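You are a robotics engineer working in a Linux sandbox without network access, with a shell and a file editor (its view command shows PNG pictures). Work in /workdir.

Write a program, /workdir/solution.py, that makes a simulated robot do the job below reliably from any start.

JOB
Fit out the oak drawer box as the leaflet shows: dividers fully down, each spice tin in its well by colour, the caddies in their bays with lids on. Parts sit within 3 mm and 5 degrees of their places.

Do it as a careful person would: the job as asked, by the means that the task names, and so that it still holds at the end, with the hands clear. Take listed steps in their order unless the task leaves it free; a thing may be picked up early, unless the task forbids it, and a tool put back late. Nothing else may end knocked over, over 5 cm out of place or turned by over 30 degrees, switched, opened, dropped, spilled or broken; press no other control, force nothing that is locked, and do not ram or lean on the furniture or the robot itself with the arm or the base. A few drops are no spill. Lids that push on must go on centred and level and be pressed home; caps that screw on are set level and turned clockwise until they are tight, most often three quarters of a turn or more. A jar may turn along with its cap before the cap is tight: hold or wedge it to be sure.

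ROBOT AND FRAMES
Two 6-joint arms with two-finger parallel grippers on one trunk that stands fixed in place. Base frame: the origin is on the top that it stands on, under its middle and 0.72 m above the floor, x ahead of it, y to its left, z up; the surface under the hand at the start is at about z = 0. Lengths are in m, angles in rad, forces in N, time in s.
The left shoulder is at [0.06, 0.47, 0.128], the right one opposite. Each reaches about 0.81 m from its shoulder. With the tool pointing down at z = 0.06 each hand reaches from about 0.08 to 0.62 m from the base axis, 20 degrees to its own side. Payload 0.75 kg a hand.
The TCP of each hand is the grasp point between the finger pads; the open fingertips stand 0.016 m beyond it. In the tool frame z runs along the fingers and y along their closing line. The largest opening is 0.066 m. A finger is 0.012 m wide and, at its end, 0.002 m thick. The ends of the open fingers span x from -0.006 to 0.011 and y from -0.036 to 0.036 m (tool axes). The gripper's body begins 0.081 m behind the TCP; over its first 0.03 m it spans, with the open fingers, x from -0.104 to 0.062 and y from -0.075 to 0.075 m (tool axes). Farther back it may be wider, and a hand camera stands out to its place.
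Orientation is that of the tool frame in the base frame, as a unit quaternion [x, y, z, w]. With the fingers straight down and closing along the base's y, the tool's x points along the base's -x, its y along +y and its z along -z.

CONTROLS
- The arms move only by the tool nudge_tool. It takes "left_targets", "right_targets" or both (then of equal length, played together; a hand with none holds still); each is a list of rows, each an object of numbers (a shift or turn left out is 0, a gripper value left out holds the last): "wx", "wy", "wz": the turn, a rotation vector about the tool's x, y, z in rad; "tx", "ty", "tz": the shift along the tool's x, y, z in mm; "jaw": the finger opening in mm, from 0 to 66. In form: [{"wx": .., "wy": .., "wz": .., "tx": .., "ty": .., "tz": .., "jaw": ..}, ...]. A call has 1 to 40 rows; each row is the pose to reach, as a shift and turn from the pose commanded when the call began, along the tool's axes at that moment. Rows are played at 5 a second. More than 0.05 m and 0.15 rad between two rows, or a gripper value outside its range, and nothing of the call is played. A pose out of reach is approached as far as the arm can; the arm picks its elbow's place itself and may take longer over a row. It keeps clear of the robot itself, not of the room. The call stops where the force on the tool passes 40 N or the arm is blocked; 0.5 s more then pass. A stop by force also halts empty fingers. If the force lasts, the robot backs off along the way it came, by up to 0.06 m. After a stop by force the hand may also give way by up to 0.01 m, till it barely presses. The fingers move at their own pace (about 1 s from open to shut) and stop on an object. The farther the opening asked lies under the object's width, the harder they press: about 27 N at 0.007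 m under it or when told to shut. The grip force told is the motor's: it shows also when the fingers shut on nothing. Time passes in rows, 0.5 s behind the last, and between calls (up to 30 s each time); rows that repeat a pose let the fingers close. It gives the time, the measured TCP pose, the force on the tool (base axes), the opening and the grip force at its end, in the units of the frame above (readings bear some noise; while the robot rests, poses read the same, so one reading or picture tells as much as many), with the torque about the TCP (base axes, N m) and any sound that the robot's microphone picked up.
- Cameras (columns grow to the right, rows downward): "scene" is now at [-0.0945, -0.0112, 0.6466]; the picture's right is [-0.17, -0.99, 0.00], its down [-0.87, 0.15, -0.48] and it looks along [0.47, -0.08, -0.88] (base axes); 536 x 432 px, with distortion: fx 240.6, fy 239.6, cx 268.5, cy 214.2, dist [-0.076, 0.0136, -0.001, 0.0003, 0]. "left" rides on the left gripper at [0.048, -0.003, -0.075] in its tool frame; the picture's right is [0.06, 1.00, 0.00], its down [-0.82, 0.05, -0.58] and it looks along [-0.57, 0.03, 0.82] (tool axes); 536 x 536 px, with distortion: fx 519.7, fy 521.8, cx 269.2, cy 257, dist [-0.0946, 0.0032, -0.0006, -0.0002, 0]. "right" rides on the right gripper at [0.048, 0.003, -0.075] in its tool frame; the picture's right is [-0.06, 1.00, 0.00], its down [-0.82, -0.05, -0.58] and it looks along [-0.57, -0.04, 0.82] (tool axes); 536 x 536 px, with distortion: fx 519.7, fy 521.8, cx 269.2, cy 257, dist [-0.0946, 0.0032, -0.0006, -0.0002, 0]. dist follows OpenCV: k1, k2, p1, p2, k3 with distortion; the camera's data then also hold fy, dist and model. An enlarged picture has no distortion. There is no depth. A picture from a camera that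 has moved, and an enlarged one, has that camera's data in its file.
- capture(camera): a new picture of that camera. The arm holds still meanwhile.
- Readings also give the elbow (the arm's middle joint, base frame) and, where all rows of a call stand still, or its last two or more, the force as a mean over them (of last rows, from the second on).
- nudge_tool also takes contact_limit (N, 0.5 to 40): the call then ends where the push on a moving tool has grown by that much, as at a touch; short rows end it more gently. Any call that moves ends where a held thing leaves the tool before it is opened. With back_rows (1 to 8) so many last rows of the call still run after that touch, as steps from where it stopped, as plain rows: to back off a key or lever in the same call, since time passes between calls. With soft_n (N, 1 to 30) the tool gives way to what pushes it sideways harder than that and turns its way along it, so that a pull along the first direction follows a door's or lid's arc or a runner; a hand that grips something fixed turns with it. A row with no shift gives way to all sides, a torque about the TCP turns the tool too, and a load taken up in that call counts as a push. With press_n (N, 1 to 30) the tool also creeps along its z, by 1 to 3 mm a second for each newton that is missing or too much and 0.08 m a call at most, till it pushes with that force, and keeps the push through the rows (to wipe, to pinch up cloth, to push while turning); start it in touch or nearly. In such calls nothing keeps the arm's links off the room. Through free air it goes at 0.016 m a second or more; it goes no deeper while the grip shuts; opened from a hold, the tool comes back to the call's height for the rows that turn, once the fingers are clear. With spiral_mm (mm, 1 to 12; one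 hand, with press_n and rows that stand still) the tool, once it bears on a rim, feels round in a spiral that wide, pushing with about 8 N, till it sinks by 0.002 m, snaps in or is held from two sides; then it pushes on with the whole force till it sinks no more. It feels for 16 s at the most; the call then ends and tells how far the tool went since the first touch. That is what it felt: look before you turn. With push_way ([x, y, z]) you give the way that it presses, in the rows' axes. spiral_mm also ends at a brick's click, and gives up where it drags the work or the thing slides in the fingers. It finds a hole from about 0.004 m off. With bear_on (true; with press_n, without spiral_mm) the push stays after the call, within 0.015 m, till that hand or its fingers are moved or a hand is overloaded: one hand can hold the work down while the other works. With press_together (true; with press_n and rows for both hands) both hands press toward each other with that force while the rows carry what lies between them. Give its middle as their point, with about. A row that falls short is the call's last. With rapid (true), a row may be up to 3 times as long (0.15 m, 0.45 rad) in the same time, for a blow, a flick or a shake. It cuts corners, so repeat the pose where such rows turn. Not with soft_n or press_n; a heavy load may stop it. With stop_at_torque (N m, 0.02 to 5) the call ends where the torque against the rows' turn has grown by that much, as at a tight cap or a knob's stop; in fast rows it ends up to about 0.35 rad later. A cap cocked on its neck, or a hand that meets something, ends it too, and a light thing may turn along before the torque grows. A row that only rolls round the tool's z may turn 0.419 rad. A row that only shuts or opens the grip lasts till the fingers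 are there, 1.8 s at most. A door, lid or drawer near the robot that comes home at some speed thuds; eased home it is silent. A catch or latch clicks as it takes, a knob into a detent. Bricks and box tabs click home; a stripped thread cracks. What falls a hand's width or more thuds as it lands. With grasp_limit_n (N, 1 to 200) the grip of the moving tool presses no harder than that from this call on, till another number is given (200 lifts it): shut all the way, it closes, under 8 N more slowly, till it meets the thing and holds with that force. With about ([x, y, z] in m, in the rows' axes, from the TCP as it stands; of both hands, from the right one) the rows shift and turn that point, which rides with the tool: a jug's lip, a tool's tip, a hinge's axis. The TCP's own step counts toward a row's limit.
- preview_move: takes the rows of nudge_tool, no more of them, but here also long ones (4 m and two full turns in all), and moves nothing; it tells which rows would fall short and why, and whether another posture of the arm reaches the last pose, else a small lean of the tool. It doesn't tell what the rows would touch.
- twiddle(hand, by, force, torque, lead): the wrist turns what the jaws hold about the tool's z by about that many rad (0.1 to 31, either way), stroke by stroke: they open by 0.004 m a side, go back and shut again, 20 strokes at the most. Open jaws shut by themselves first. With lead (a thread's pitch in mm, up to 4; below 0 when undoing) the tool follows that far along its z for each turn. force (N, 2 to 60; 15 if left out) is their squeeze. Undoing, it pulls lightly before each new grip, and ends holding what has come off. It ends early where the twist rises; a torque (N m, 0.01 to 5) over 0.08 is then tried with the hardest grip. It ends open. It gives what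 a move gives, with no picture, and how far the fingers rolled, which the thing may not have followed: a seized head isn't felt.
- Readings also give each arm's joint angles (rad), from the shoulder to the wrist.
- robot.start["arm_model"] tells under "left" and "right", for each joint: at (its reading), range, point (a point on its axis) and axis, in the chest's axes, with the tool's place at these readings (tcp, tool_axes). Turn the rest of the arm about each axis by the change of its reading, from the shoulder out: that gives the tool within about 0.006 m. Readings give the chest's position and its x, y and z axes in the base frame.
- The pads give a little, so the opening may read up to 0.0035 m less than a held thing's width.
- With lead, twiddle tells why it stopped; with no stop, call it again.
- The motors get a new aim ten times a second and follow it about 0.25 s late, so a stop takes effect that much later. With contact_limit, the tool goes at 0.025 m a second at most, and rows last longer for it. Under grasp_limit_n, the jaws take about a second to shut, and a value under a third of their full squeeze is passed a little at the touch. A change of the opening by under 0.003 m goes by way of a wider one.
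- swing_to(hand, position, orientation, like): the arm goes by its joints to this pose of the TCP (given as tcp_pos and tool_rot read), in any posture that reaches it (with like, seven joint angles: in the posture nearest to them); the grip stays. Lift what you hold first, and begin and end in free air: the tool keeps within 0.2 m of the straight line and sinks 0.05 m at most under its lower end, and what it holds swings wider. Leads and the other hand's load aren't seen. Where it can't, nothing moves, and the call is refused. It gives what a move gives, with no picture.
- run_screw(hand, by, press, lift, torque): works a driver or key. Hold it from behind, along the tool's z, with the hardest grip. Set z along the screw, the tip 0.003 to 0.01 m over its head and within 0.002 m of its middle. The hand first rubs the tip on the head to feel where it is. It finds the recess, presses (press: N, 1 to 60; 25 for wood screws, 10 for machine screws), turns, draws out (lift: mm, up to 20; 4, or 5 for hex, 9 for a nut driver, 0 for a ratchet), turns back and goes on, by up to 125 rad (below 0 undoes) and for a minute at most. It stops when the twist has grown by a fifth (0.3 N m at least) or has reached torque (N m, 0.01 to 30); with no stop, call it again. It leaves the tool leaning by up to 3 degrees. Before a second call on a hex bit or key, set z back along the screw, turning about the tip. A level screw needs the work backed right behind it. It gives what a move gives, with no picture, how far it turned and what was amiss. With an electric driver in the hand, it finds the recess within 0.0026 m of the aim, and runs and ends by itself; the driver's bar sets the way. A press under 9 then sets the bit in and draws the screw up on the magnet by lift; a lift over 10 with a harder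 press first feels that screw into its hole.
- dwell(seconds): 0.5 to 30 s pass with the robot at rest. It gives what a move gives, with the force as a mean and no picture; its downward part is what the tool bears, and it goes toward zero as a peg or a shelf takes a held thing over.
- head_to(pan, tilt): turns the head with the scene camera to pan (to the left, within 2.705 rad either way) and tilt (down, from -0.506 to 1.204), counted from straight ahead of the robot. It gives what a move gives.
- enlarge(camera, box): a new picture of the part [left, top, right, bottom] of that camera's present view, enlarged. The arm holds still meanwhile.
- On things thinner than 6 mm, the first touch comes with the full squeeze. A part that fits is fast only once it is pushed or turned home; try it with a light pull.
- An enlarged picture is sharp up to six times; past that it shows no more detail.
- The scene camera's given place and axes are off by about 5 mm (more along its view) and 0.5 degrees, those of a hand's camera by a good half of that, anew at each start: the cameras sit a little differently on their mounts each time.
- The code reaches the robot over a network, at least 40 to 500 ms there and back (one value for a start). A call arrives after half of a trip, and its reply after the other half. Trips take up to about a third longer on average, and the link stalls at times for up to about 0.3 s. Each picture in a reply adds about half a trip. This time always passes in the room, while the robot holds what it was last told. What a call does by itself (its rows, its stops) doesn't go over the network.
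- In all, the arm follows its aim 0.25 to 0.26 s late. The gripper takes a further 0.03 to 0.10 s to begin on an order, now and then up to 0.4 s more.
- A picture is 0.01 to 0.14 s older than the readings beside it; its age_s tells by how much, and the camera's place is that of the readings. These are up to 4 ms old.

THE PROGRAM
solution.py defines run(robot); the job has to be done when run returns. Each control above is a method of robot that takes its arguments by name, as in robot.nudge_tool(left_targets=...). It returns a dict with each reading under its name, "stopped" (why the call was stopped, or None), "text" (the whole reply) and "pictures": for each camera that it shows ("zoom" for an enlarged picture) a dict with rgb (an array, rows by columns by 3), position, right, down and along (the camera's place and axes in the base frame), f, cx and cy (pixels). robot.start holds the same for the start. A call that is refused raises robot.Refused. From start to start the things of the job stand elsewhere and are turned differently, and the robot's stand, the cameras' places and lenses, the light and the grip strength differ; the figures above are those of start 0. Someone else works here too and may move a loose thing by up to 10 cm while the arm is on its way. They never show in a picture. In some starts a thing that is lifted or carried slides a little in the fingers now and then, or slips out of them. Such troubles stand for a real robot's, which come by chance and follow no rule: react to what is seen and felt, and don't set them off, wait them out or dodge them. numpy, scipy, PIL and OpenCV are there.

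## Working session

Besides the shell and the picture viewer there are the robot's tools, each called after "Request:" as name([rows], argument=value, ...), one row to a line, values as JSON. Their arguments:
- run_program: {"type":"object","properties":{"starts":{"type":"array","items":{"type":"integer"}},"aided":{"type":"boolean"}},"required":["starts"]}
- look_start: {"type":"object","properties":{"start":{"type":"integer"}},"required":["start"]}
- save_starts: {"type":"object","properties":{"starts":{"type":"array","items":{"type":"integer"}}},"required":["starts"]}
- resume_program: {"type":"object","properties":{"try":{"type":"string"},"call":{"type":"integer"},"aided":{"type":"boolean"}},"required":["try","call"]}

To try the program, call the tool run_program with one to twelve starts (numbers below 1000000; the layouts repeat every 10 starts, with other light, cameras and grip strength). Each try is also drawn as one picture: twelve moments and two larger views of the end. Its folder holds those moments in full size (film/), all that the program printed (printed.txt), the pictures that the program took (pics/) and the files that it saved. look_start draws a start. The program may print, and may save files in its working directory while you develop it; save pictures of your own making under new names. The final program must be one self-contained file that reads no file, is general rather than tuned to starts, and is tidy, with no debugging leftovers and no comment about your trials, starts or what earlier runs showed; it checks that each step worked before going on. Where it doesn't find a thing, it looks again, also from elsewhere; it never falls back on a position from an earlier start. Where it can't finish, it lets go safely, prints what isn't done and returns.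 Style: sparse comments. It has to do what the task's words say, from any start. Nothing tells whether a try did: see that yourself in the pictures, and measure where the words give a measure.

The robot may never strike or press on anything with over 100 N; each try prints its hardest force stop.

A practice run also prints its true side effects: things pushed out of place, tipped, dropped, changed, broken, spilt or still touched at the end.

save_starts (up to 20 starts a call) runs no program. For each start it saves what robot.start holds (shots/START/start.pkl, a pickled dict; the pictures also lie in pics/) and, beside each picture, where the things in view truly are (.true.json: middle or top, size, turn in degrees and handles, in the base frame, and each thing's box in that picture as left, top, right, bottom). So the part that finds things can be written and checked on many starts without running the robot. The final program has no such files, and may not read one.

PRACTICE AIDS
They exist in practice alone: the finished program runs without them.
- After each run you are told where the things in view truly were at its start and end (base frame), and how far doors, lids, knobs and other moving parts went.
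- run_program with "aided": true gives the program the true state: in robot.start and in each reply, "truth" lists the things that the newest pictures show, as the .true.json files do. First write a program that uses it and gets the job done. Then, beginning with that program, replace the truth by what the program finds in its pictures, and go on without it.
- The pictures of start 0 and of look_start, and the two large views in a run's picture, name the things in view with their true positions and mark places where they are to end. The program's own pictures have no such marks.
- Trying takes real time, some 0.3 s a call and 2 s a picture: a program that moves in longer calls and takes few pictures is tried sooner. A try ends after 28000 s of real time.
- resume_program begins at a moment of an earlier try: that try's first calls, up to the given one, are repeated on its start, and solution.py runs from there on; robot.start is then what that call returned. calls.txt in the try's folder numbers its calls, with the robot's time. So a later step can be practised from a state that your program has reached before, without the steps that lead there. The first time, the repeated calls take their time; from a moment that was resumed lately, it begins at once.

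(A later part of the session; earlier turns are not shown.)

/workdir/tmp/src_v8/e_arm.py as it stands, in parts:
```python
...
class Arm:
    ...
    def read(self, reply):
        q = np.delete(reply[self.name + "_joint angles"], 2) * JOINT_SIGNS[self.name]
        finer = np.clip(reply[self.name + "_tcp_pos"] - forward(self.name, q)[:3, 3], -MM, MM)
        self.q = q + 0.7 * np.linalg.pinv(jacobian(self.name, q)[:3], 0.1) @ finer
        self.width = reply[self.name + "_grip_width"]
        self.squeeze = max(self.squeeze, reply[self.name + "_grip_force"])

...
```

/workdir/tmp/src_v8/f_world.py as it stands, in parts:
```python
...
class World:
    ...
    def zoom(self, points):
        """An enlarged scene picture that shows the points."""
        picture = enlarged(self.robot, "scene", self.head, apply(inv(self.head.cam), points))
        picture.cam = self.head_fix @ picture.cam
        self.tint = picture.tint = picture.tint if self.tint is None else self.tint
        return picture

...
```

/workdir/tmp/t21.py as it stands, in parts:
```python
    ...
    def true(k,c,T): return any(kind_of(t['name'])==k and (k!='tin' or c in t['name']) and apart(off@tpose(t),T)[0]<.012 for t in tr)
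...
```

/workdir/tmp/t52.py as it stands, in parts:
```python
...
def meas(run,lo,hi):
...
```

Request:
run_program(starts=[200,201,202,203,204,205,206,207,208,209])

```text
start 200: the program ran to its end; ended at 1194 s after 639 calls; force stops 0; side effects: none; picture: runs/030_start200/film.png
truly, at the start (base frame, m): oak drawer box middle [0.354, -0.122, 0.039], turned -89.0 degrees; dark grooved divider middle [0.355, 0.095, 0.026], turned -90.0 degrees; twin slot divider middle [0.355, 0.135, 0.026], turned 0.0 degrees; cross divider middle [0.355, 0.215, 0.026], turned -90.0 degrees; cross divider middle [0.355, 0.175, 0.026], turned -90.0 degrees; dark spice rack middle [0.357, -0.325, 0.011], turned -93.0 degrees; red paprika tin middle [0.45, -0.404, 0.03], turned 2.0 degrees; yellow turmeric tin middle [0.333, -0.599, 0.03], turned -66.0 degrees; green oregano tin middle [0.297, -0.406, 0.03], turned -74.0 degrees; white salt tin middle [0.342, -0.494, 0.03], turned -102.0 degrees; black pepper tin middle [0.17, -0.37, 0.03], turned 48.0 degrees; oak caddy middle [0.242, 0.369, 0.027], turned -13.0 degrees; caddy lid middle [0.444, -0.494, 0.013], turned -30.0 degrees; oak caddy middle [0.565, 0.235, 0.027], turned 29.0 degrees; caddy lid middle [0.464, -0.672, 0.013], turned -179.0 degrees; oak caddy middle [0.537, 0.418, 0.027], turned 115.0 degrees
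truly, at the end (base frame, m): oak drawer box middle [0.354, -0.122, 0.039], turned -89.0 degrees; dark grooved divider middle [0.33, -0.189, 0.03], turned -89.0 degrees; twin slot divider middle [0.352, -0.088, 0.03], turned -89.0 degrees; cross divider middle [0.329, -0.122, 0.03], turned -89.0 degrees; cross divider middle [0.328, -0.056, 0.03], turned -89.0 degrees; dark spice rack middle [0.331, -0.221, 0.021], turned -89.0 degrees; red paprika tin middle [0.24, -0.221, 0.04], turned 18.0 degrees; yellow turmeric tin middle [0.286, -0.221, 0.04], turned 100.0 degrees; green oregano tin middle [0.332, -0.221, 0.04], turned -148.0 degrees; white salt tin middle [0.379, -0.221, 0.04], turned -146.0 degrees; black pepper tin middle [0.424, -0.22, 0.04], turned 34.0 degrees; oak caddy middle [0.402, -0.155, 0.037], turned -89.0 degrees; caddy lid middle [0.401, -0.023, 0.071], turned 91.0 degrees; oak caddy middle [0.401, -0.022, 0.037], turned 91.0 degrees; caddy lid middle [0.402, -0.088, 0.071], turned 91.0 degrees; oak caddy middle [0.402, -0.087, 0.037], turned -89.0 degrees
caddy 1: stopped in row 10 (left hand): the held thing left the tool
The drawer box is fitted out.

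start 201: the program ran to its end; ended at 1069 s after 586 calls; force stops 0; side effects: none; picture: runs/030_start201/film.png
truly, at the start (base frame, m): oak drawer box middle [0.271, -0.12, 0.039], turned -96.0 degrees; dark grooved divider middle [0.355, 0.095, 0.026], turned -90.0 degrees; twin slot divider middle [0.355, 0.135, 0.026], turned 0.0 degrees; cross divider middle [0.355, 0.215, 0.026], turned -90.0 degrees; cross divider middle [0.355, 0.175, 0.026], turned -90.0 degrees; dark spice rack middle [0.306, -0.348, 0.011], turned -89.0 degrees; red paprika tin middle [0.486, -0.405, 0.03], turned -108.0 degrees; yellow turmeric tin middle [0.238, -0.501, 0.03], turned 2.0 degrees; green oregano tin middle [0.412, -0.439, 0.03], turned -97.0 degrees; white salt tin middle [0.334, -0.496, 0.03], turned -2.0 degrees; black pepper tin middle [0.273, -0.439, 0.03], turned -89.0 degrees; oak caddy middle [0.375, 0.451, 0.027], turned -74.0 degrees; caddy lid middle [0.441, -0.511, 0.013], turned -92.0 degrees; oak caddy middle [0.445, 0.344, 0.027], turned 125.0 degrees; caddy lid middle [0.381, -0.613, 0.013], turned -108.0 degrees; oak caddy middle [0.258, 0.414, 0.027], turned 14.0 degrees
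truly, at the end (base frame, m): oak drawer box middle [0.271, -0.119, 0.039], turned -96.0 degrees; dark grooved divider middle [0.239, -0.182, 0.03], turned -96.0 degrees; twin slot divider middle [0.273, -0.085, 0.03], turned -96.0 degrees; cross divider middle [0.246, -0.116, 0.03], turned -96.0 degrees; cross divider middle [0.253, -0.05, 0.03], turned -96.0 degrees; dark spice rack middle [0.236, -0.214, 0.021], turned -96.0 degrees; red paprika tin middle [0.144, -0.205, 0.04], turned -84.0 degrees; yellow turmeric tin middle [0.19, -0.209, 0.04], turned 141.0 degrees; green oregano tin middle [0.236, -0.213, 0.04], turned 32.0 degrees; white salt tin middle [0.282, -0.22, 0.04], turned 142.0 degrees; black pepper tin middle [0.327, -0.225, 0.04], turned -65.0 degrees; oak caddy middle [0.329, -0.025, 0.037], turned -96.0 degrees; caddy lid middle [0.316, -0.156, 0.071], turned -96.0 degrees; oak caddy middle [0.322, -0.091, 0.037], turned 84.0 degrees; caddy lid middle [0.33, -0.025, 0.071], turned -96.0 degrees; oak caddy middle [0.316, -0.156, 0.037], turned 84.0 degrees
The drawer box is fitted out.

start 202: the program ran to its end; ended at 968 s after 519 calls; force stops 0; side effects: none; picture: runs/030_start202/film.png
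truly, at the start (base frame, m): oak drawer box middle [0.306, -0.014, 0.039], turned -87.0 degrees; dark grooved divider middle [0.355, 0.195, 0.026], turned -90.0 degrees; twin slot divider middle [0.355, 0.235, 0.026], turned 0.0 degrees; cross divider middle [0.355, 0.315, 0.026], turned -90.0 degrees; cross divider middle [0.355, 0.275, 0.026], turned -90.0 degrees; dark spice rack middle [0.323, -0.23, 0.011], turned -86.0 degrees; red paprika tin middle [0.457, -0.334, 0.03], turned -89.0 degrees; yellow turmeric tin middle [0.201, -0.401, 0.03], turned -61.0 degrees; green oregano tin middle [0.323, -0.321, 0.03], turned 0.0 degrees; white salt tin middle [0.313, -0.425, 0.03], turned -40.0 degrees; black pepper tin middle [0.141, -0.246, 0.03], turned 84.0 degrees; oak caddy middle [0.361, 0.409, 0.027], turned -59.0 degrees; caddy lid middle [0.424, -0.44, 0.013], turned -94.0 degrees; oak caddy middle [0.573, 0.256, 0.027], turned 166.0 degrees; caddy lid middle [0.35, -0.563, 0.013], turned -54.0 degrees; oak caddy middle [0.468, 0.433, 0.027], turned -167.0 degrees
truly, at the end (base frame, m): oak drawer box middle [0.306, -0.014, 0.039], turned -87.0 degrees; dark grooved divider middle [0.285, -0.082, 0.03], turned -87.0 degrees; twin slot divider middle [0.302, 0.019, 0.03], turned -87.0 degrees; cross divider middle [0.281, -0.016, 0.03], turned -87.0 degrees; cross divider middle [0.276, 0.05, 0.03], turned -87.0 degrees; dark spice rack middle [0.285, -0.114, 0.021], turned -87.0 degrees; red paprika tin middle [0.194, -0.118, 0.04], turned -71.0 degrees; yellow turmeric tin middle [0.239, -0.115, 0.04], turned -59.0 degrees; green oregano tin middle [0.285, -0.113, 0.04], turned 108.0 degrees; white salt tin middle [0.331, -0.11, 0.04], turned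 83.0 degrees; black pepper tin middle [0.377, -0.107, 0.04], turned 148.0 degrees; oak caddy middle [0.355, -0.045, 0.037], turned 93.0 degrees; caddy lid middle [0.352, 0.022, 0.071], turned -87.0 degrees; oak caddy middle [0.346, 0.087, 0.037], turned -87.0 degrees; caddy lid middle [0.346, 0.087, 0.071], turned 93.0 degrees; oak caddy middle [0.352, 0.021, 0.037], turned -87.0 degrees
The drawer box is fitted out.

start 203: the program ran to its end; ended at 1034 s after 605 calls; force stops 0; side effects: none; picture: runs/030_start203/film.png
truly, at the start (base frame, m): oak drawer box middle [0.342, -0.033, 0.039], turned -92.0 degrees; dark grooved divider middle [0.355, 0.195, 0.026], turned -90.0 degrees; twin slot divider middle [0.355, 0.235, 0.026], turned 0.0 degrees; cross divider middle [0.355, 0.315, 0.026], turned -90.0 degrees; cross divider middle [0.355, 0.275, 0.026], turned -90.0 degrees; dark spice rack middle [0.342, -0.234, 0.011], turned -90.0 degrees; red paprika tin middle [0.477, -0.386, 0.03], turned -110.0 degrees; yellow turmeric tin middle [0.228, -0.407, 0.03], turned 117.0 degrees; green oregano tin middle [0.407, -0.343, 0.03], turned 69.0 degrees; white salt tin middle [0.385, -0.441, 0.03], turned 127.0 degrees; black pepper tin middle [0.309, -0.345, 0.03], turned -121.0 degrees; oak caddy middle [0.349, 0.39, 0.027], turned 136.0 degrees; caddy lid middle [0.466, -0.478, 0.013], turned 168.0 degrees; oak caddy middle [0.235, 0.512, 0.027], turned 178.0 degrees; caddy lid middle [0.484, -0.584, 0.013], turned 87.0 degrees; oak caddy middle [0.393, 0.529, 0.027], turned -166.0 degrees
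truly, at the end (base frame, m): oak drawer box middle [0.272, 0.014, 0.039], turned -91.0 degrees; dark grooved divider middle [0.245, -0.052, 0.03], turned -91.0 degrees; twin slot divider middle [0.27, 0.048, 0.03], turned -91.0 degrees; cross divider middle [0.246, 0.014, 0.03], turned -91.0 degrees; cross divider middle [0.248, 0.08, 0.03], turned -91.0 degrees; dark spice rack middle [0.245, -0.084, 0.021], turned -91.0 degrees; red paprika tin middle [0.153, -0.082, 0.04], turned -95.0 degrees; yellow turmeric tin middle [0.199, -0.084, 0.04], turned -124.0 degrees; green oregano tin middle [0.245, -0.084, 0.04], turned -171.0 degrees; white salt tin middle [0.292, -0.084, 0.04], turned -99.0 degrees; black pepper tin middle [0.337, -0.085, 0.04], turned -121.0 degrees; oak caddy middle [0.32, -0.02, 0.037], turned 89.0 degrees; caddy lid middle [0.32, -0.019, 0.071], turned -91.0 degrees; oak caddy middle [0.32, 0.046, 0.037], turned -91.0 degrees; caddy lid middle [0.32, 0.046, 0.071], turned -91.0 degrees; oak caddy middle [0.321, 0.114, 0.037], turned 89.0 degrees
dark divider: lost sight of it or of the box
lid 3: it is not where it was
The drawer box is fitted out.

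start 204: the program ran to its end; ended at 1429 s after 610 calls; force stops 0; side effects: none; picture: runs/030_start204/film.png
truly, at the start (base frame, m): oak drawer box middle [0.314, -0.133, 0.039], turned -1.0 degrees; dark grooved divider middle [0.355, 0.095, 0.026], turned -90.0 degrees; twin slot divider middle [0.355, 0.135, 0.026], turned 0.0 degrees; cross divider middle [0.355, 0.215, 0.026], turned -90.0 degrees; cross divider middle [0.355, 0.175, 0.026], turned -90.0 degrees; dark spice rack middle [0.355, -0.335, 0.011], turned -90.0 degrees; red paprika tin middle [0.394, -0.416, 0.03], turned -173.0 degrees; yellow turmeric tin middle [0.117, -0.355, 0.03], turned -90.0 degrees; green oregano tin middle [0.228, -0.444, 0.03], turned 81.0 degrees; white salt tin middle [0.302, -0.556, 0.03], turned 68.0 degrees; black pepper tin middle [0.187, -0.376, 0.03], turned -43.0 degrees; oak caddy middle [0.56, 0.291, 0.027], turned -136.0 degrees; caddy lid middle [0.448, -0.486, 0.013], turned -86.0 degrees; oak caddy middle [0.406, 0.321, 0.027], turned 55.0 degrees; caddy lid middle [0.438, -0.621, 0.013], turned -91.0 degrees; oak caddy middle [0.203, 0.381, 0.027], turned 146.0 degrees
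truly, at the end (base frame, m): oak drawer box middle [0.314, -0.133, 0.039], turned -1.0 degrees; dark grooved divider middle [0.38, -0.16, 0.03], turned -1.0 degrees; twin slot divider middle [0.28, -0.135, 0.03], turned -1.0 degrees; cross divider middle [0.313, -0.159, 0.03], turned -1.0 degrees; cross divider middle [0.247, -0.157, 0.03], turned -1.0 degrees; dark spice rack middle [0.414, -0.16, 0.021], turned 179.0 degrees; red paprika tin middle [0.413, -0.251, 0.04], turned 110.0 degrees; yellow turmeric tin middle [0.414, -0.206, 0.04], turned 164.0 degrees; green oregano tin middle [0.415, -0.159, 0.04], turned -25.0 degrees; white salt tin middle [0.416, -0.114, 0.04], turned 82.0 degrees; black pepper tin middle [0.417, -0.067, 0.04], turned -180.0 degrees; oak caddy middle [0.35, -0.086, 0.037], turned 179.0 degrees; caddy lid middle [0.283, -0.085, 0.071], turned -1.0 degrees; oak caddy middle [0.283, -0.085, 0.037], turned -1.0 degrees; caddy lid middle [0.351, -0.086, 0.071], turned 179.0 degrees; oak caddy middle [0.217, -0.085, 0.037], turned 179.0 degrees
caddy 1: it has shifted in the fingers
The drawer box is fitted out.

start 205: the program ran to its end; ended at 1366 s after 620 calls; force stops 0; side effects: none; picture: runs/030_start205/film.png
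truly, at the start (base frame, m): oak drawer box middle [0.302, -0.105, 0.039], turned -170.0 degrees; dark grooved divider middle [0.355, 0.095, 0.026], turned -90.0 degrees; twin slot divider middle [0.355, 0.135, 0.026], turned 0.0 degrees; cross divider middle [0.355, 0.215, 0.026], turned -90.0 degrees; cross divider middle [0.355, 0.175, 0.026], turned -90.0 degrees; dark spice rack middle [0.35, -0.344, 0.011], turned -93.0 degrees; red paprika tin middle [0.468, -0.417, 0.03], turned -93.0 degrees; yellow turmeric tin middle [0.266, -0.548, 0.03], turned 158.0 degrees; green oregano tin middle [0.374, -0.424, 0.03], turned -86.0 degrees; white salt tin middle [0.301, -0.459, 0.03], turned 88.0 degrees; black pepper tin middle [0.102, -0.349, 0.03], turned 144.0 degrees; oak caddy middle [0.53, 0.43, 0.027], turned 40.0 degrees; caddy lid middle [0.424, -0.513, 0.013], turned -82.0 degrees; oak caddy middle [0.491, 0.308, 0.027], turned -68.0 degrees; caddy lid middle [0.458, -0.629, 0.013], turned 165.0 degrees; oak caddy middle [0.219, 0.342, 0.027], turned 70.0 degrees
truly, at the end (base frame, m): oak drawer box middle [0.302, -0.105, 0.039], turned -170.0 degrees; dark grooved divider middle [0.232, -0.092, 0.03], turned -170.0 degrees; twin slot divider middle [0.335, -0.097, 0.03], turned -170.0 degrees; cross divider middle [0.363, -0.068, 0.03], turned -170.0 degrees; cross divider middle [0.297, -0.08, 0.03], turned -170.0 degrees; dark spice rack middle [0.2, -0.097, 0.021], turned -170.0 degrees; red paprika tin middle [0.184, -0.007, 0.04], turned -38.0 degrees; yellow turmeric tin middle [0.192, -0.051, 0.04], turned -132.0 degrees; green oregano tin middle [0.2, -0.098, 0.04], turned -46.0 degrees; white salt tin middle [0.208, -0.143, 0.04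], turned 144.0 degrees; black pepper tin middle [0.216, -0.187, 0.04], turned 130.0 degrees; oak caddy middle [0.278, -0.158, 0.037], turned -170.0 degrees; caddy lid middle [0.345, -0.147, 0.071], turned 11.0 degrees; oak caddy middle [0.409, -0.134, 0.037], turned 10.0 degrees; caddy lid middle [0.408, -0.133, 0.071], turned -170.0 degrees; oak caddy middle [0.344, -0.146, 0.037], turned -169.0 degrees
caddy 3: it is not where it was
The drawer box is fitted out.

start 206: the program ran to its end; ended at 1003 s after 573 calls; force stops 0; side effects: none; picture: runs/030_start206/film.png
truly, at the start (base frame, m): oak drawer box middle [0.265, -0.12, 0.039], turned -90.0 degrees; dark grooved divider middle [0.255, 0.095, 0.026], turned -90.0 degrees; twin slot divider middle [0.255, 0.135, 0.026], turned 0.0 degrees; cross divider middle [0.255, 0.215, 0.026], turned -90.0 degrees; cross divider middle [0.255, 0.175, 0.026], turned -90.0 degrees; dark spice rack middle [0.18, -0.324, 0.011], turned -94.0 degrees; red paprika tin middle [0.368, -0.344, 0.03], turned -88.0 degrees; yellow turmeric tin middle [0.191, -0.516, 0.03], turned 123.0 degrees; green oregano tin middle [0.21, -0.42, 0.03], turned 9.0 degrees; white salt tin middle [0.273, -0.557, 0.03], turned 149.0 degrees; black pepper tin middle [0.018, -0.315, 0.03], turned 109.0 degrees; oak caddy middle [0.059, 0.246, 0.027], turned -118.0 degrees; caddy lid middle [0.305, -0.436, 0.013], turned -59.0 degrees; oak caddy middle [0.44, 0.315, 0.027], turned -66.0 degrees; caddy lid middle [0.37, -0.608, 0.013], turned -158.0 degrees; oak caddy middle [0.27, 0.29, 0.027], turned 119.0 degrees
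truly, at the end (base frame, m): oak drawer box middle [0.265, -0.12, 0.039], turned -90.0 degrees; dark grooved divider middle [0.24, -0.186, 0.03], turned -90.0 degrees; twin slot divider middle [0.264, -0.086, 0.03], turned -90.0 degrees; cross divider middle [0.24, -0.12, 0.03], turned -90.0 degrees; cross divider middle [0.24, -0.054, 0.03], turned -90.0 degrees; dark spice rack middle [0.24, -0.218, 0.021], turned -90.0 degrees; red paprika tin middle [0.148, -0.218, 0.04], turned -88.0 degrees; yellow turmeric tin middle [0.195, -0.217, 0.04], turned -87.0 degrees; green oregano tin middle [0.24, -0.218, 0.04], turned 114.0 degrees; white salt tin middle [0.286, -0.217, 0.04], turned -61.0 degrees; black pepper tin middle [0.331, -0.218, 0.04], turned 18.0 degrees; oak caddy middle [0.313, -0.152, 0.037], turned -90.0 degrees; caddy lid middle [0.313, -0.022, 0.071], turned -90.0 degrees; oak caddy middle [0.313, -0.022, 0.037], turned -90.0 degrees; caddy lid middle [0.314, -0.152, 0.071], turned -90.0 degrees; oak caddy middle [0.314, -0.087, 0.037], turned -90.0 degrees
The drawer box is fitted out.

start 207: the program ran to its end; ended at 1151 s after 627 calls; force stops 0; side effects: none; picture: runs/030_start207/film.png
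truly, at the start (base frame, m): oak drawer box middle [0.337, -0.098, 0.039], turned -92.0 degrees; dark grooved divider middle [0.355, 0.095, 0.026], turned -90.0 degrees; twin slot divider middle [0.355, 0.135, 0.026], turned 0.0 degrees; cross divider middle [0.355, 0.215, 0.026], turned -90.0 degrees; cross divider middle [0.355, 0.175, 0.026], turned -90.0 degrees; dark spice rack middle [0.299, -0.311, 0.012], turned -88.0 degrees; red paprika tin middle [0.46, -0.352, 0.03], turned -119.0 degrees; yellow turmeric tin middle [0.217, -0.517, 0.03], turned -23.0 degrees; green oregano tin middle [0.386, -0.387, 0.03], turned -72.0 degrees; white salt tin middle [0.358, -0.478, 0.03], turned -145.0 degrees; black pepper tin middle [0.289, -0.492, 0.03], turned 109.0 degrees; oak caddy middle [0.288, 0.284, 0.027], turned -103.0 degrees; caddy lid middle [0.467, -0.48, 0.013], turned -74.0 degrees; oak caddy middle [0.541, 0.353, 0.027], turned 19.0 degrees; caddy lid middle [0.316, -0.63, 0.013], turned -168.0 degrees; oak caddy middle [0.309, 0.445, 0.027], turned 31.0 degrees
truly, at the end (base frame, m): oak drawer box middle [0.337, -0.098, 0.039], turned -92.0 degrees; dark grooved divider middle [0.309, -0.164, 0.03], turned -92.0 degrees; twin slot divider middle [0.337, -0.065, 0.03], turned -92.0 degrees; cross divider middle [0.312, -0.098, 0.03], turned -92.0 degrees; cross divider middle [0.315, -0.031, 0.03], turned -92.0 degrees; dark spice rack middle [0.309, -0.196, 0.021], turned -92.0 degrees; red paprika tin middle [0.217, -0.192, 0.04], turned -106.0 degrees; yellow turmeric tin middle [0.262, -0.193, 0.04], turned 122.0 degrees; green oregano tin middle [0.308, -0.196, 0.04], turned 46.0 degrees; white salt tin middle [0.355, -0.198, 0.04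], turned -11.0 degrees; black pepper tin middle [0.4, -0.2, 0.04], turned 170.0 degrees; oak caddy middle [0.39, 0.0, 0.037], turned 88.0 degrees; caddy lid middle [0.391, 0.001, 0.071], turned -92.0 degrees; oak caddy middle [0.386, -0.068, 0.037], turned -93.0 degrees; caddy lid middle [0.383, -0.134, 0.071], turned -92.0 degrees; oak caddy middle [0.383, -0.134, 0.037], turned 88.0 degrees
black tin: stopped in row 18 (right hand): the held thing left the tool
The drawer box is fitted out.

start 208: the program ran to its end; ended at 1347 s after 612 calls; force stops 0; side effects: none; picture: runs/030_start208/film.png
truly, at the start (base frame, m): oak drawer box middle [0.35, -0.123, 0.039], turned 174.0 degrees; dark grooved divider middle [0.355, 0.095, 0.026], turned -90.0 degrees; twin slot divider middle [0.355, 0.135, 0.026], turned 0.0 degrees; cross divider middle [0.355, 0.215, 0.026], turned -90.0 degrees; cross divider middle [0.355, 0.175, 0.026], turned -90.0 degrees; dark spice rack middle [0.347, -0.35, 0.011], turned -88.0 degrees; red paprika tin middle [0.443, -0.422, 0.03], turned -104.0 degrees; yellow turmeric tin middle [0.162, -0.36, 0.03], turned -43.0 degrees; green oregano tin middle [0.368, -0.456, 0.03], turned -85.0 degrees; white salt tin middle [0.327, -0.565, 0.03], turned 139.0 degrees; black pepper tin middle [0.249, -0.481, 0.03], turned 9.0 degrees; oak caddy middle [0.085, 0.297, 0.027], turned 6.0 degrees; caddy lid middle [0.424, -0.549, 0.013], turned 158.0 degrees; oak caddy middle [0.597, 0.25, 0.027], turned 44.0 degrees; caddy lid middle [0.452, -0.672, 0.013], turned 155.0 degrees; oak caddy middle [0.455, 0.315, 0.027], turned 5.0 degrees
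truly, at the end (base frame, m): oak drawer box middle [0.35, -0.123, 0.039], turned 174.0 degrees; dark grooved divider middle [0.286, -0.091, 0.03], turned 174.0 degrees; twin slot divider middle [0.383, -0.125, 0.03], turned 174.0 degrees; cross divider middle [0.419, -0.105, 0.03], turned 174.0 degrees; cross divider middle [0.353, -0.098, 0.03], turned 174.0 degrees; dark spice rack middle [0.253, -0.087, 0.021], turned 174.0 degrees; red paprika tin middle [0.262, 0.005, 0.04], turned 11.0 degrees; yellow turmeric tin middle [0.257, -0.041, 0.04], turned -49.0 degrees; green oregano tin middle [0.253, -0.087, 0.04], turned -45.0 degrees; white salt tin middle [0.248, -0.133, 0.04], turned -173.0 degrees; black pepper tin middle [0.243, -0.179, 0.04], turned 63.0 degrees; oak caddy middle [0.445, -0.181, 0.037], turned 174.0 degrees; caddy lid middle [0.312, -0.168, 0.071], turned 174.0 degrees; oak caddy middle [0.379, -0.174, 0.037], turned -6.0 degrees; caddy lid middle [0.446, -0.181, 0.071], turned 174.0 degrees; oak caddy middle [0.312, -0.167, 0.037], turned 174.0 degrees
white tin: it is not where it was
The drawer box is fitted out.

start 209: the program ran to its end; ended at 1137 s after 662 calls; force stops 0; side effects: none; picture: runs/030_start209/film.png
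truly, at the start (base frame, m): oak drawer box middle [0.282, -0.008, 0.039], turned -77.0 degrees; dark grooved divider middle [0.355, 0.195, 0.026], turned -90.0 degrees; twin slot divider middle [0.355, 0.235, 0.026], turned 0.0 degrees; cross divider middle [0.355, 0.315, 0.026], turned -90.0 degrees; cross divider middle [0.355, 0.275, 0.026], turned -90.0 degrees; dark spice rack middle [0.231, -0.243, 0.011], turned -87.0 degrees; red paprika tin middle [0.427, -0.317, 0.03], turned 14.0 degrees; yellow turmeric tin middle [0.221, -0.328, 0.03], turned 180.0 degrees; green oregano tin middle [0.359, -0.364, 0.03], turned -95.0 degrees; white salt tin middle [0.259, -0.402, 0.03], turned -87.0 degrees; black pepper tin middle [0.281, -0.329, 0.03], turned -92.0 degrees; oak caddy middle [0.479, 0.551, 0.027], turned 1.0 degrees; caddy lid middle [0.466, -0.419, 0.013], turned -89.0 degrees; oak caddy middle [0.559, -0.024, 0.027], turned -46.0 degrees; caddy lid middle [0.343, -0.547, 0.013], turned -137.0 degrees; oak caddy middle [0.251, 0.524, 0.027], turned 177.0 degrees
truly, at the end (base frame, m): oak drawer box middle [0.282, -0.008, 0.039], turned -77.0 degrees; dark grooved divider middle [0.273, -0.078, 0.03], turned -77.0 degrees; twin slot divider middle [0.272, 0.024, 0.03], turned -77.0 degrees; cross divider middle [0.242, 0.051, 0.03], turned -77.0 degrees; cross divider middle [0.257, -0.014, 0.03], turned -76.0 degrees; dark spice rack middle [0.282, -0.109, 0.021], turned -77.0 degrees; red paprika tin middle [0.192, -0.131, 0.04], turned 28.0 degrees; yellow turmeric tin middle [0.238, -0.119, 0.04], turned -32.0 degrees; green oregano tin middle [0.282, -0.108, 0.04], turned 56.0 degrees; white salt tin middle [0.327, -0.097, 0.04],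 turned 46.0 degrees; black pepper tin middle [0.371, -0.087, 0.04], turned -109.0 degrees; oak caddy middle [0.305, 0.101, 0.037], turned 104.0 degrees; caddy lid middle [0.337, -0.027, 0.071], turned -76.0 degrees; oak caddy middle [0.32, 0.035, 0.037], turned 103.0 degrees; caddy lid middle [0.305, 0.101, 0.071], turned 104.0 degrees; oak caddy middle [0.337, -0.028, 0.037], turned 104.0 degrees
dark divider: it did not go in
green tin: it is not where it was
The drawer box is fitted out.
```

```bash
cd /workdir; ls runs/030_start203 runs/030_start203/film; cat > tmp/meas.py <<'E'
import numpy as np,sys,math
# box x y yaw | dark twin cross cross rack red yellow green white black caddy lid caddy lid caddy (x y, mm)
G={'dark':[(66.5,0)],'twin':[(-33.75,23.5)],'cross':[(0,0),(-66.5,0)],'rack':[(99.75,0)],'red':[(99.75,-92)],'yellow':[(99.75,-46)],'green':[(99.75,0)],'white':[(99.75,46)],'black':[(99.75,92)],'caddy':[(x,72.75) for x in(-99.75,-33.25,33.25)]}; G['lid']=G['caddy']
N='dark twin cross cross rack red yellow green white black caddy lid caddy lid caddy'.split()
for l in sys.stdin:
    v=list(map(float,l.split())); s,bx,by,a=v[:4]; a=math.radians(a); R=np.array([[math.cos(a),-math.sin(a)],[math.sin(a),math.cos(a)]])
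    P=(np.reshape(v[4:],(-1,2))-(bx,by))@R+(0,24.5)
    d=[min(math.dist(p,g) for g in G[n]) for n,p in zip(N,P)]
    print(int(s),'max %.1f'%max(d),N[int(np.argmax(d))],' '.join('%.1f'%x for x in d))
E
python tmp/meas.py <<'E'
200 354 -122 -89 330 -189 352 -88 329 -122 328 -56 331 -221 240 -221 286 -221 332 -221 379 -221 424 -220 402 -155 401 -23 401 -22 402 -88 402 -87
201 271 -119 -96 239 -182 273 -85 246 -116 253 -50 236 -214 144 -205 190 -209 236 -213 282 -220 327 -225 329 -25 316 -156 322 -91 330 -25 316 -156
202 306 -14 -87 285 -82 302 19 281 -16 276 50 285 -114 194 -118 239 -115 285 -113 331 -110 377 -107 355 -45 352 22 346 87 346 87 352 21
203 272 14 -91 245 -52 270 48 246 14 248 80 245 -84 153 -82 199 -84 245 -84 292 -84 337 -85 320 -20 320 -19 320 46 320 46 321 114
204 314 -133 -1 380 -160 280 -135 313 -159 247 -157 414 -160 413 -251 414 -206 415 -159 416 -114 417 -67 350 -86 283 -85 283 -85 351 -86 217 -85
205 302 -105 -170 232 -92 335 -97 363 -68 297 -80 200 -97 184 -7 192 -51 200 -98 208 -143 216 -187 278 -158 345 -147 409 -134 408 -133 344 -146
206 265 -120 -90 240 -186 264 -86 240 -120 240 -54 240 -218 148 -218 195 -217 240 -218 286 -217 331 -218 313 -152 313 -22 313 -22 314 -152 314 -87
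207 337 -98 -92 309 -164 337 -65 312 -98 315 -31 309 -196 217 -192 262 -193 308 -196 355 -198 400 -200 390 0 391 1 386 -68 383 -134 383 -134
208 350 -123 174 286 -91 383 -125 419 -105 353 -98 253 -87 262 5 257 -41 253 -87 248 -133 243 -179 445 -181 312 -168 379 -174 446 -181 312 -167
209 282 -8 -77 273 -78 272 24 242 51 257 -14 282 -109 192 -131 238 -119 282 -108 327 -97 371 -87 305 101 337 -27 320 35 305 101 337 -28
E
cat > tmp/ends.py <<'E'
import cv2,numpy as np,glob,sys,json
o=[]
for r in sorted(glob.glob(f'runs/{sys.argv[1]}_*')):
    fs=[f for f in sorted(glob.glob(r+'/pics/*zoom.png'),key=lambda f:int(f.split('/')[-1].split('_')[0]))[-4:] if json.load(open(f[:-4]+'.json'))['position'][2]>.55]
    im=cv2.resize(cv2.imread(fs[-1]),(400,322)); im=np.clip(im*(110/im.mean()),0,255).astype(np.uint8); cv2.putText(im,r.split('start')[1],(3,18),0,.7,(0,255,255),2); o.append(im)
o+=[0*o[0]]*(-len(o)%4)
cv2.imwrite('tmp/a.png',np.vstack([np.hstack(o[i:i+4]) for i in range(0,len(o),4)]))
E
python tmp/ends.py 030
```

```text
runs/030_start203:
calls.txt
film
film.png
pics
printed.txt
solution.py

runs/030_start203/film:
00_0s.png
01_55s.png
02_101s.png
03_191s.png
04_252s.png
05_393s.png
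06_499s.png
07_682s.png
08_740s.png
09_843s.png
10_953s.png
11_1034s.png
200 max 2.9 red 0.7 0.5 0.7 0.3 1.2 2.9 2.1 1.4 1.8 0.9 1.0 1.7 0.8 0.3 1.0
201 max 2.7 green 0.9 0.6 0.8 0.7 1.7 1.2 1.9 2.7 0.5 0.7 0.4 1.2 0.5 0.6 1.2
202 max 3.5 black 0.3 1.4 0.9 2.3 2.0 1.9 2.9 2.6 3.0 3.5 1.0 0.5 3.2 3.2 0.9
203 max 2.1 white 1.3 1.6 1.6 1.1 1.5 1.9 0.9 1.5 2.1 2.1 0.3 1.1 0.9 0.9 1.5
204 max 3.0 lid 1.3 1.6 1.6 0.7 1.0 1.3 1.7 1.7 2.0 2.1 2.0 1.6 1.6 3.0 2.7
205 max 2.3 lid 0.5 1.2 1.3 1.1 1.3 0.8 2.0 0.5 0.7 1.9 0.5 1.9 1.3 2.3 1.1
206 max 2.8 white 0.7 0.2 0.5 0.7 1.8 1.8 2.8 1.8 2.8 2.3 1.3 1.8 1.8 1.5 0.8
207 max 2.5 lid 1.3 0.8 1.0 0.4 0.8 1.6 2.5 1.3 0.4 1.0 1.3 2.5 1.6 1.5 1.5
208 max 2.0 red 0.8 0.9 0.7 0.8 1.3 2.0 1.9 1.3 1.1 1.0 0.9 0.5 1.1 1.9 0.5
209 max 3.7 white 0.3 1.6 1.2 1.2 2.2 1.1 3.0 3.1 3.7 3.1 1.8 2.6 1.6 1.8 1.6
```

View /workdir/tmp/a.png

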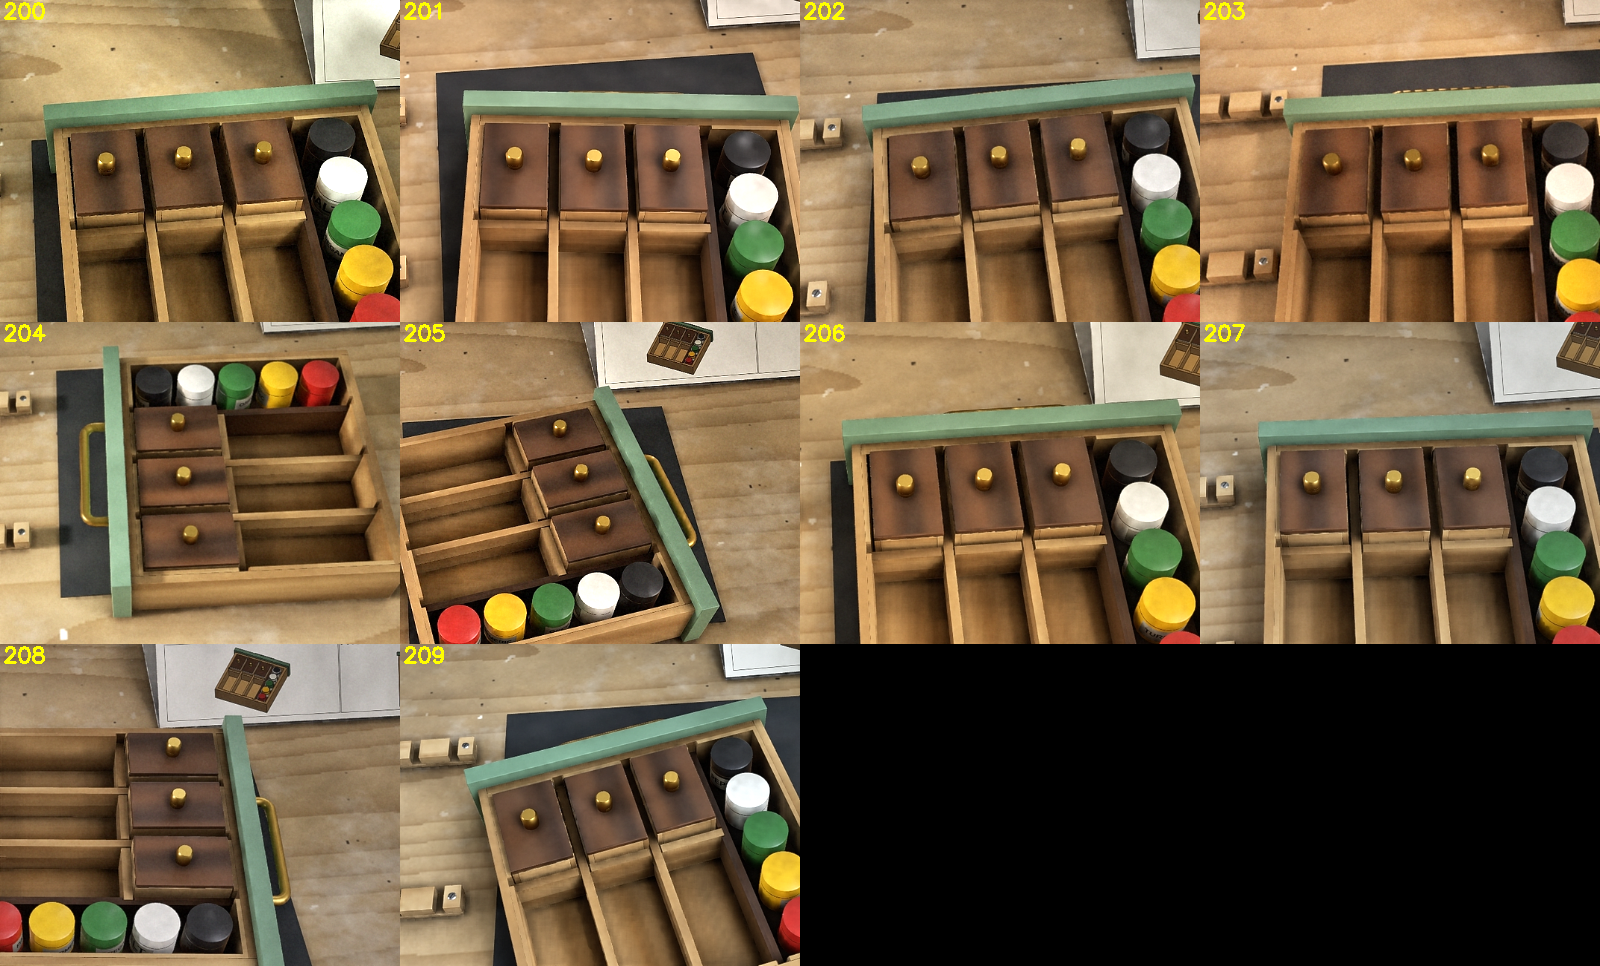

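View /workdir/runs/030_start203/film.png

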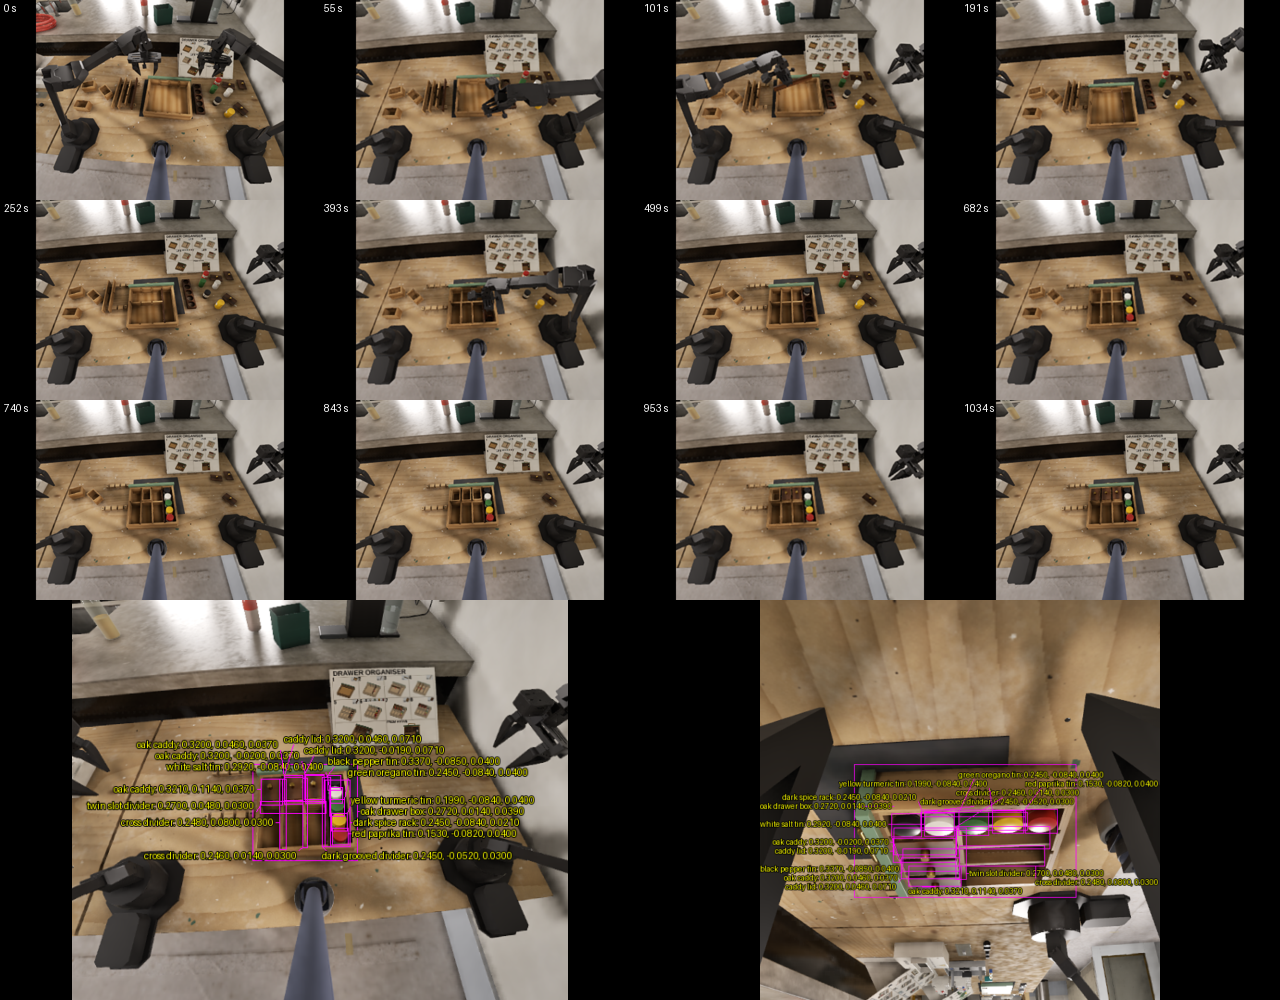

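```bash
cd /workdir; cat > tmp/end030.txt <<'E'
200 354 -122 -89 330 -189 352 -88 329 -122 328 -56 331 -221 240 -221 286 -221 332 -221 379 -221 424 -220 402 -155 401 -23 401 -22 402 -88 402 -87
201 271 -119 -96 239 -182 273 -85 246 -116 253 -50 236 -214 144 -205 190 -209 236 -213 282 -220 327 -225 329 -25 316 -156 322 -91 330 -25 316 -156
202 306 -14 -87 285 -82 302 19 281 -16 276 50 285 -114 194 -118 239 -115 285 -113 331 -110 377 -107 355 -45 352 22 346 87 346 87 352 21
203 272 14 -91 245 -52 270 48 246 14 248 80 245 -84 153 -82 199 -84 245 -84 292 -84 337 -85 320 -20 320 -19 320 46 320 46 321 114
204 314 -133 -1 380 -160 280 -135 313 -159 247 -157 414 -160 413 -251 414 -206 415 -159 416 -114 417 -67 350 -86 283 -85 283 -85 351 -86 217 -85
205 302 -105 -170 232 -92 335 -97 363 -68 297 -80 200 -97 184 -7 192 -51 200 -98 208 -143 216 -187 278 -158 345 -147 409 -134 408 -133 344 -146
206 265 -120 -90 240 -186 264 -86 240 -120 240 -54 240 -218 148 -218 195 -217 240 -218 286 -217 331 -218 313 -152 313 -22 313 -22 314 -152 314 -87
207 337 -98 -92 309 -164 337 -65 312 -98 315 -31 309 -196 217 -192 262 -193 308 -196 355 -198 400 -200 390 0 391 1 386 -68 383 -134 383 -134
208 350 -123 174 286 -91 383 -125 419 -105 353 -98 253 -87 262 5 257 -41 253 -87 248 -133 243 -179 445 -181 312 -168 379 -174 446 -181 312 -167
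209 282 -8 -77 273 -78 272 24 242 51 257 -14 282 -109 192 -131 238 -119 282 -108 327 -97 371 -87 305 101 337 -27 320 35 305 101 337 -28
E
cat > tmp/meas2.py <<'E'
src=open('tmp/meas.py').read(); exec(src[:src.index('for l in')])
D=[]
for l in sys.stdin:
    v=list(map(float,l.split())); s,bx,by,a=v[:4]; a=math.radians(a); R=np.array([[math.cos(a),-math.sin(a)],[math.sin(a),math.cos(a)]])
    P=(np.reshape(v[4:],(-1,2))-(bx,by))@R+(0,24.5)
    D.append([p-min(G[n],key=lambda g:math.dist(p,g)) for n,p in zip(N,P)])
D=np.array(D)
for i,n in enumerate(N): print(n,D[:,i].mean(0).round(1),D[:,i].std(0).round(1))
print('tin-rack',np.linalg.norm(D[:,5:10]-D[:,4:5],axis=2).max(1).round(1))
E
python tmp/meas2.py < tmp/end030.txt; python - <<'E'
import json,glob
f=sorted(glob.glob('/workdir/shots/9/pics/*true.json')); d=json.load(open(f[-1])); print(d.keys()); print(d['things'][0]); print({k:v for k,v in d.items() if k!='things'})
E
ls start0 start0/pics
```

```text
dark [ 0.  -0.7] [0.3 0.5]
twin [ 0.1 -0.9] [0.4 0.6]
cross [ 0.  -0.9] [0.5 0.4]
cross [ 0.3 -0.8] [0.4 0.6]
rack [-0.8 -0.5] [0.8 0.9]
red [-0.9 -0.3] [1.3 0.8]
yellow [-1.1 -0.4] [1.4 1.3]
green [-1.  -0.3] [1.3 1. ]
white [-1.  0.] [1.5 1.1]
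black [-0.8 -0.5] [1.5 1. ]
caddy [-0.1 -0.3] [0.9 0.7]
lid [-0.3  0.4] [1.4 0.8]
caddy [ 0.5 -0.8] [0.9 0.9]
lid [ 0.2 -0.8] [1.3 1.1]
caddy [-0.2 -0.3] [1.1 0.8]
tin-rack [2.2 1.5 2.2 1.3 1.7 1.  1.4 1.7 0.8 1.7]
dict_keys(['time_s', 'things'])
{'name': 'oak drawer box', 'centre': [0.282, -0.008, 0.039], 'size': [0.296, 0.31, 0.074], 'yaw': -77.0, 'tilt': 0, 'foot_top_z': [0.002, 0.076], 'handles': [[0.425, 0.026, 0.042]], 'box': [205, 199, 345, 328]}
{'time_s': 0.0}
start0:
pics

start0/pics:
000_left.json
000_left.png
000_right.json
000_right.png
000_scene.json
000_scene.png
```

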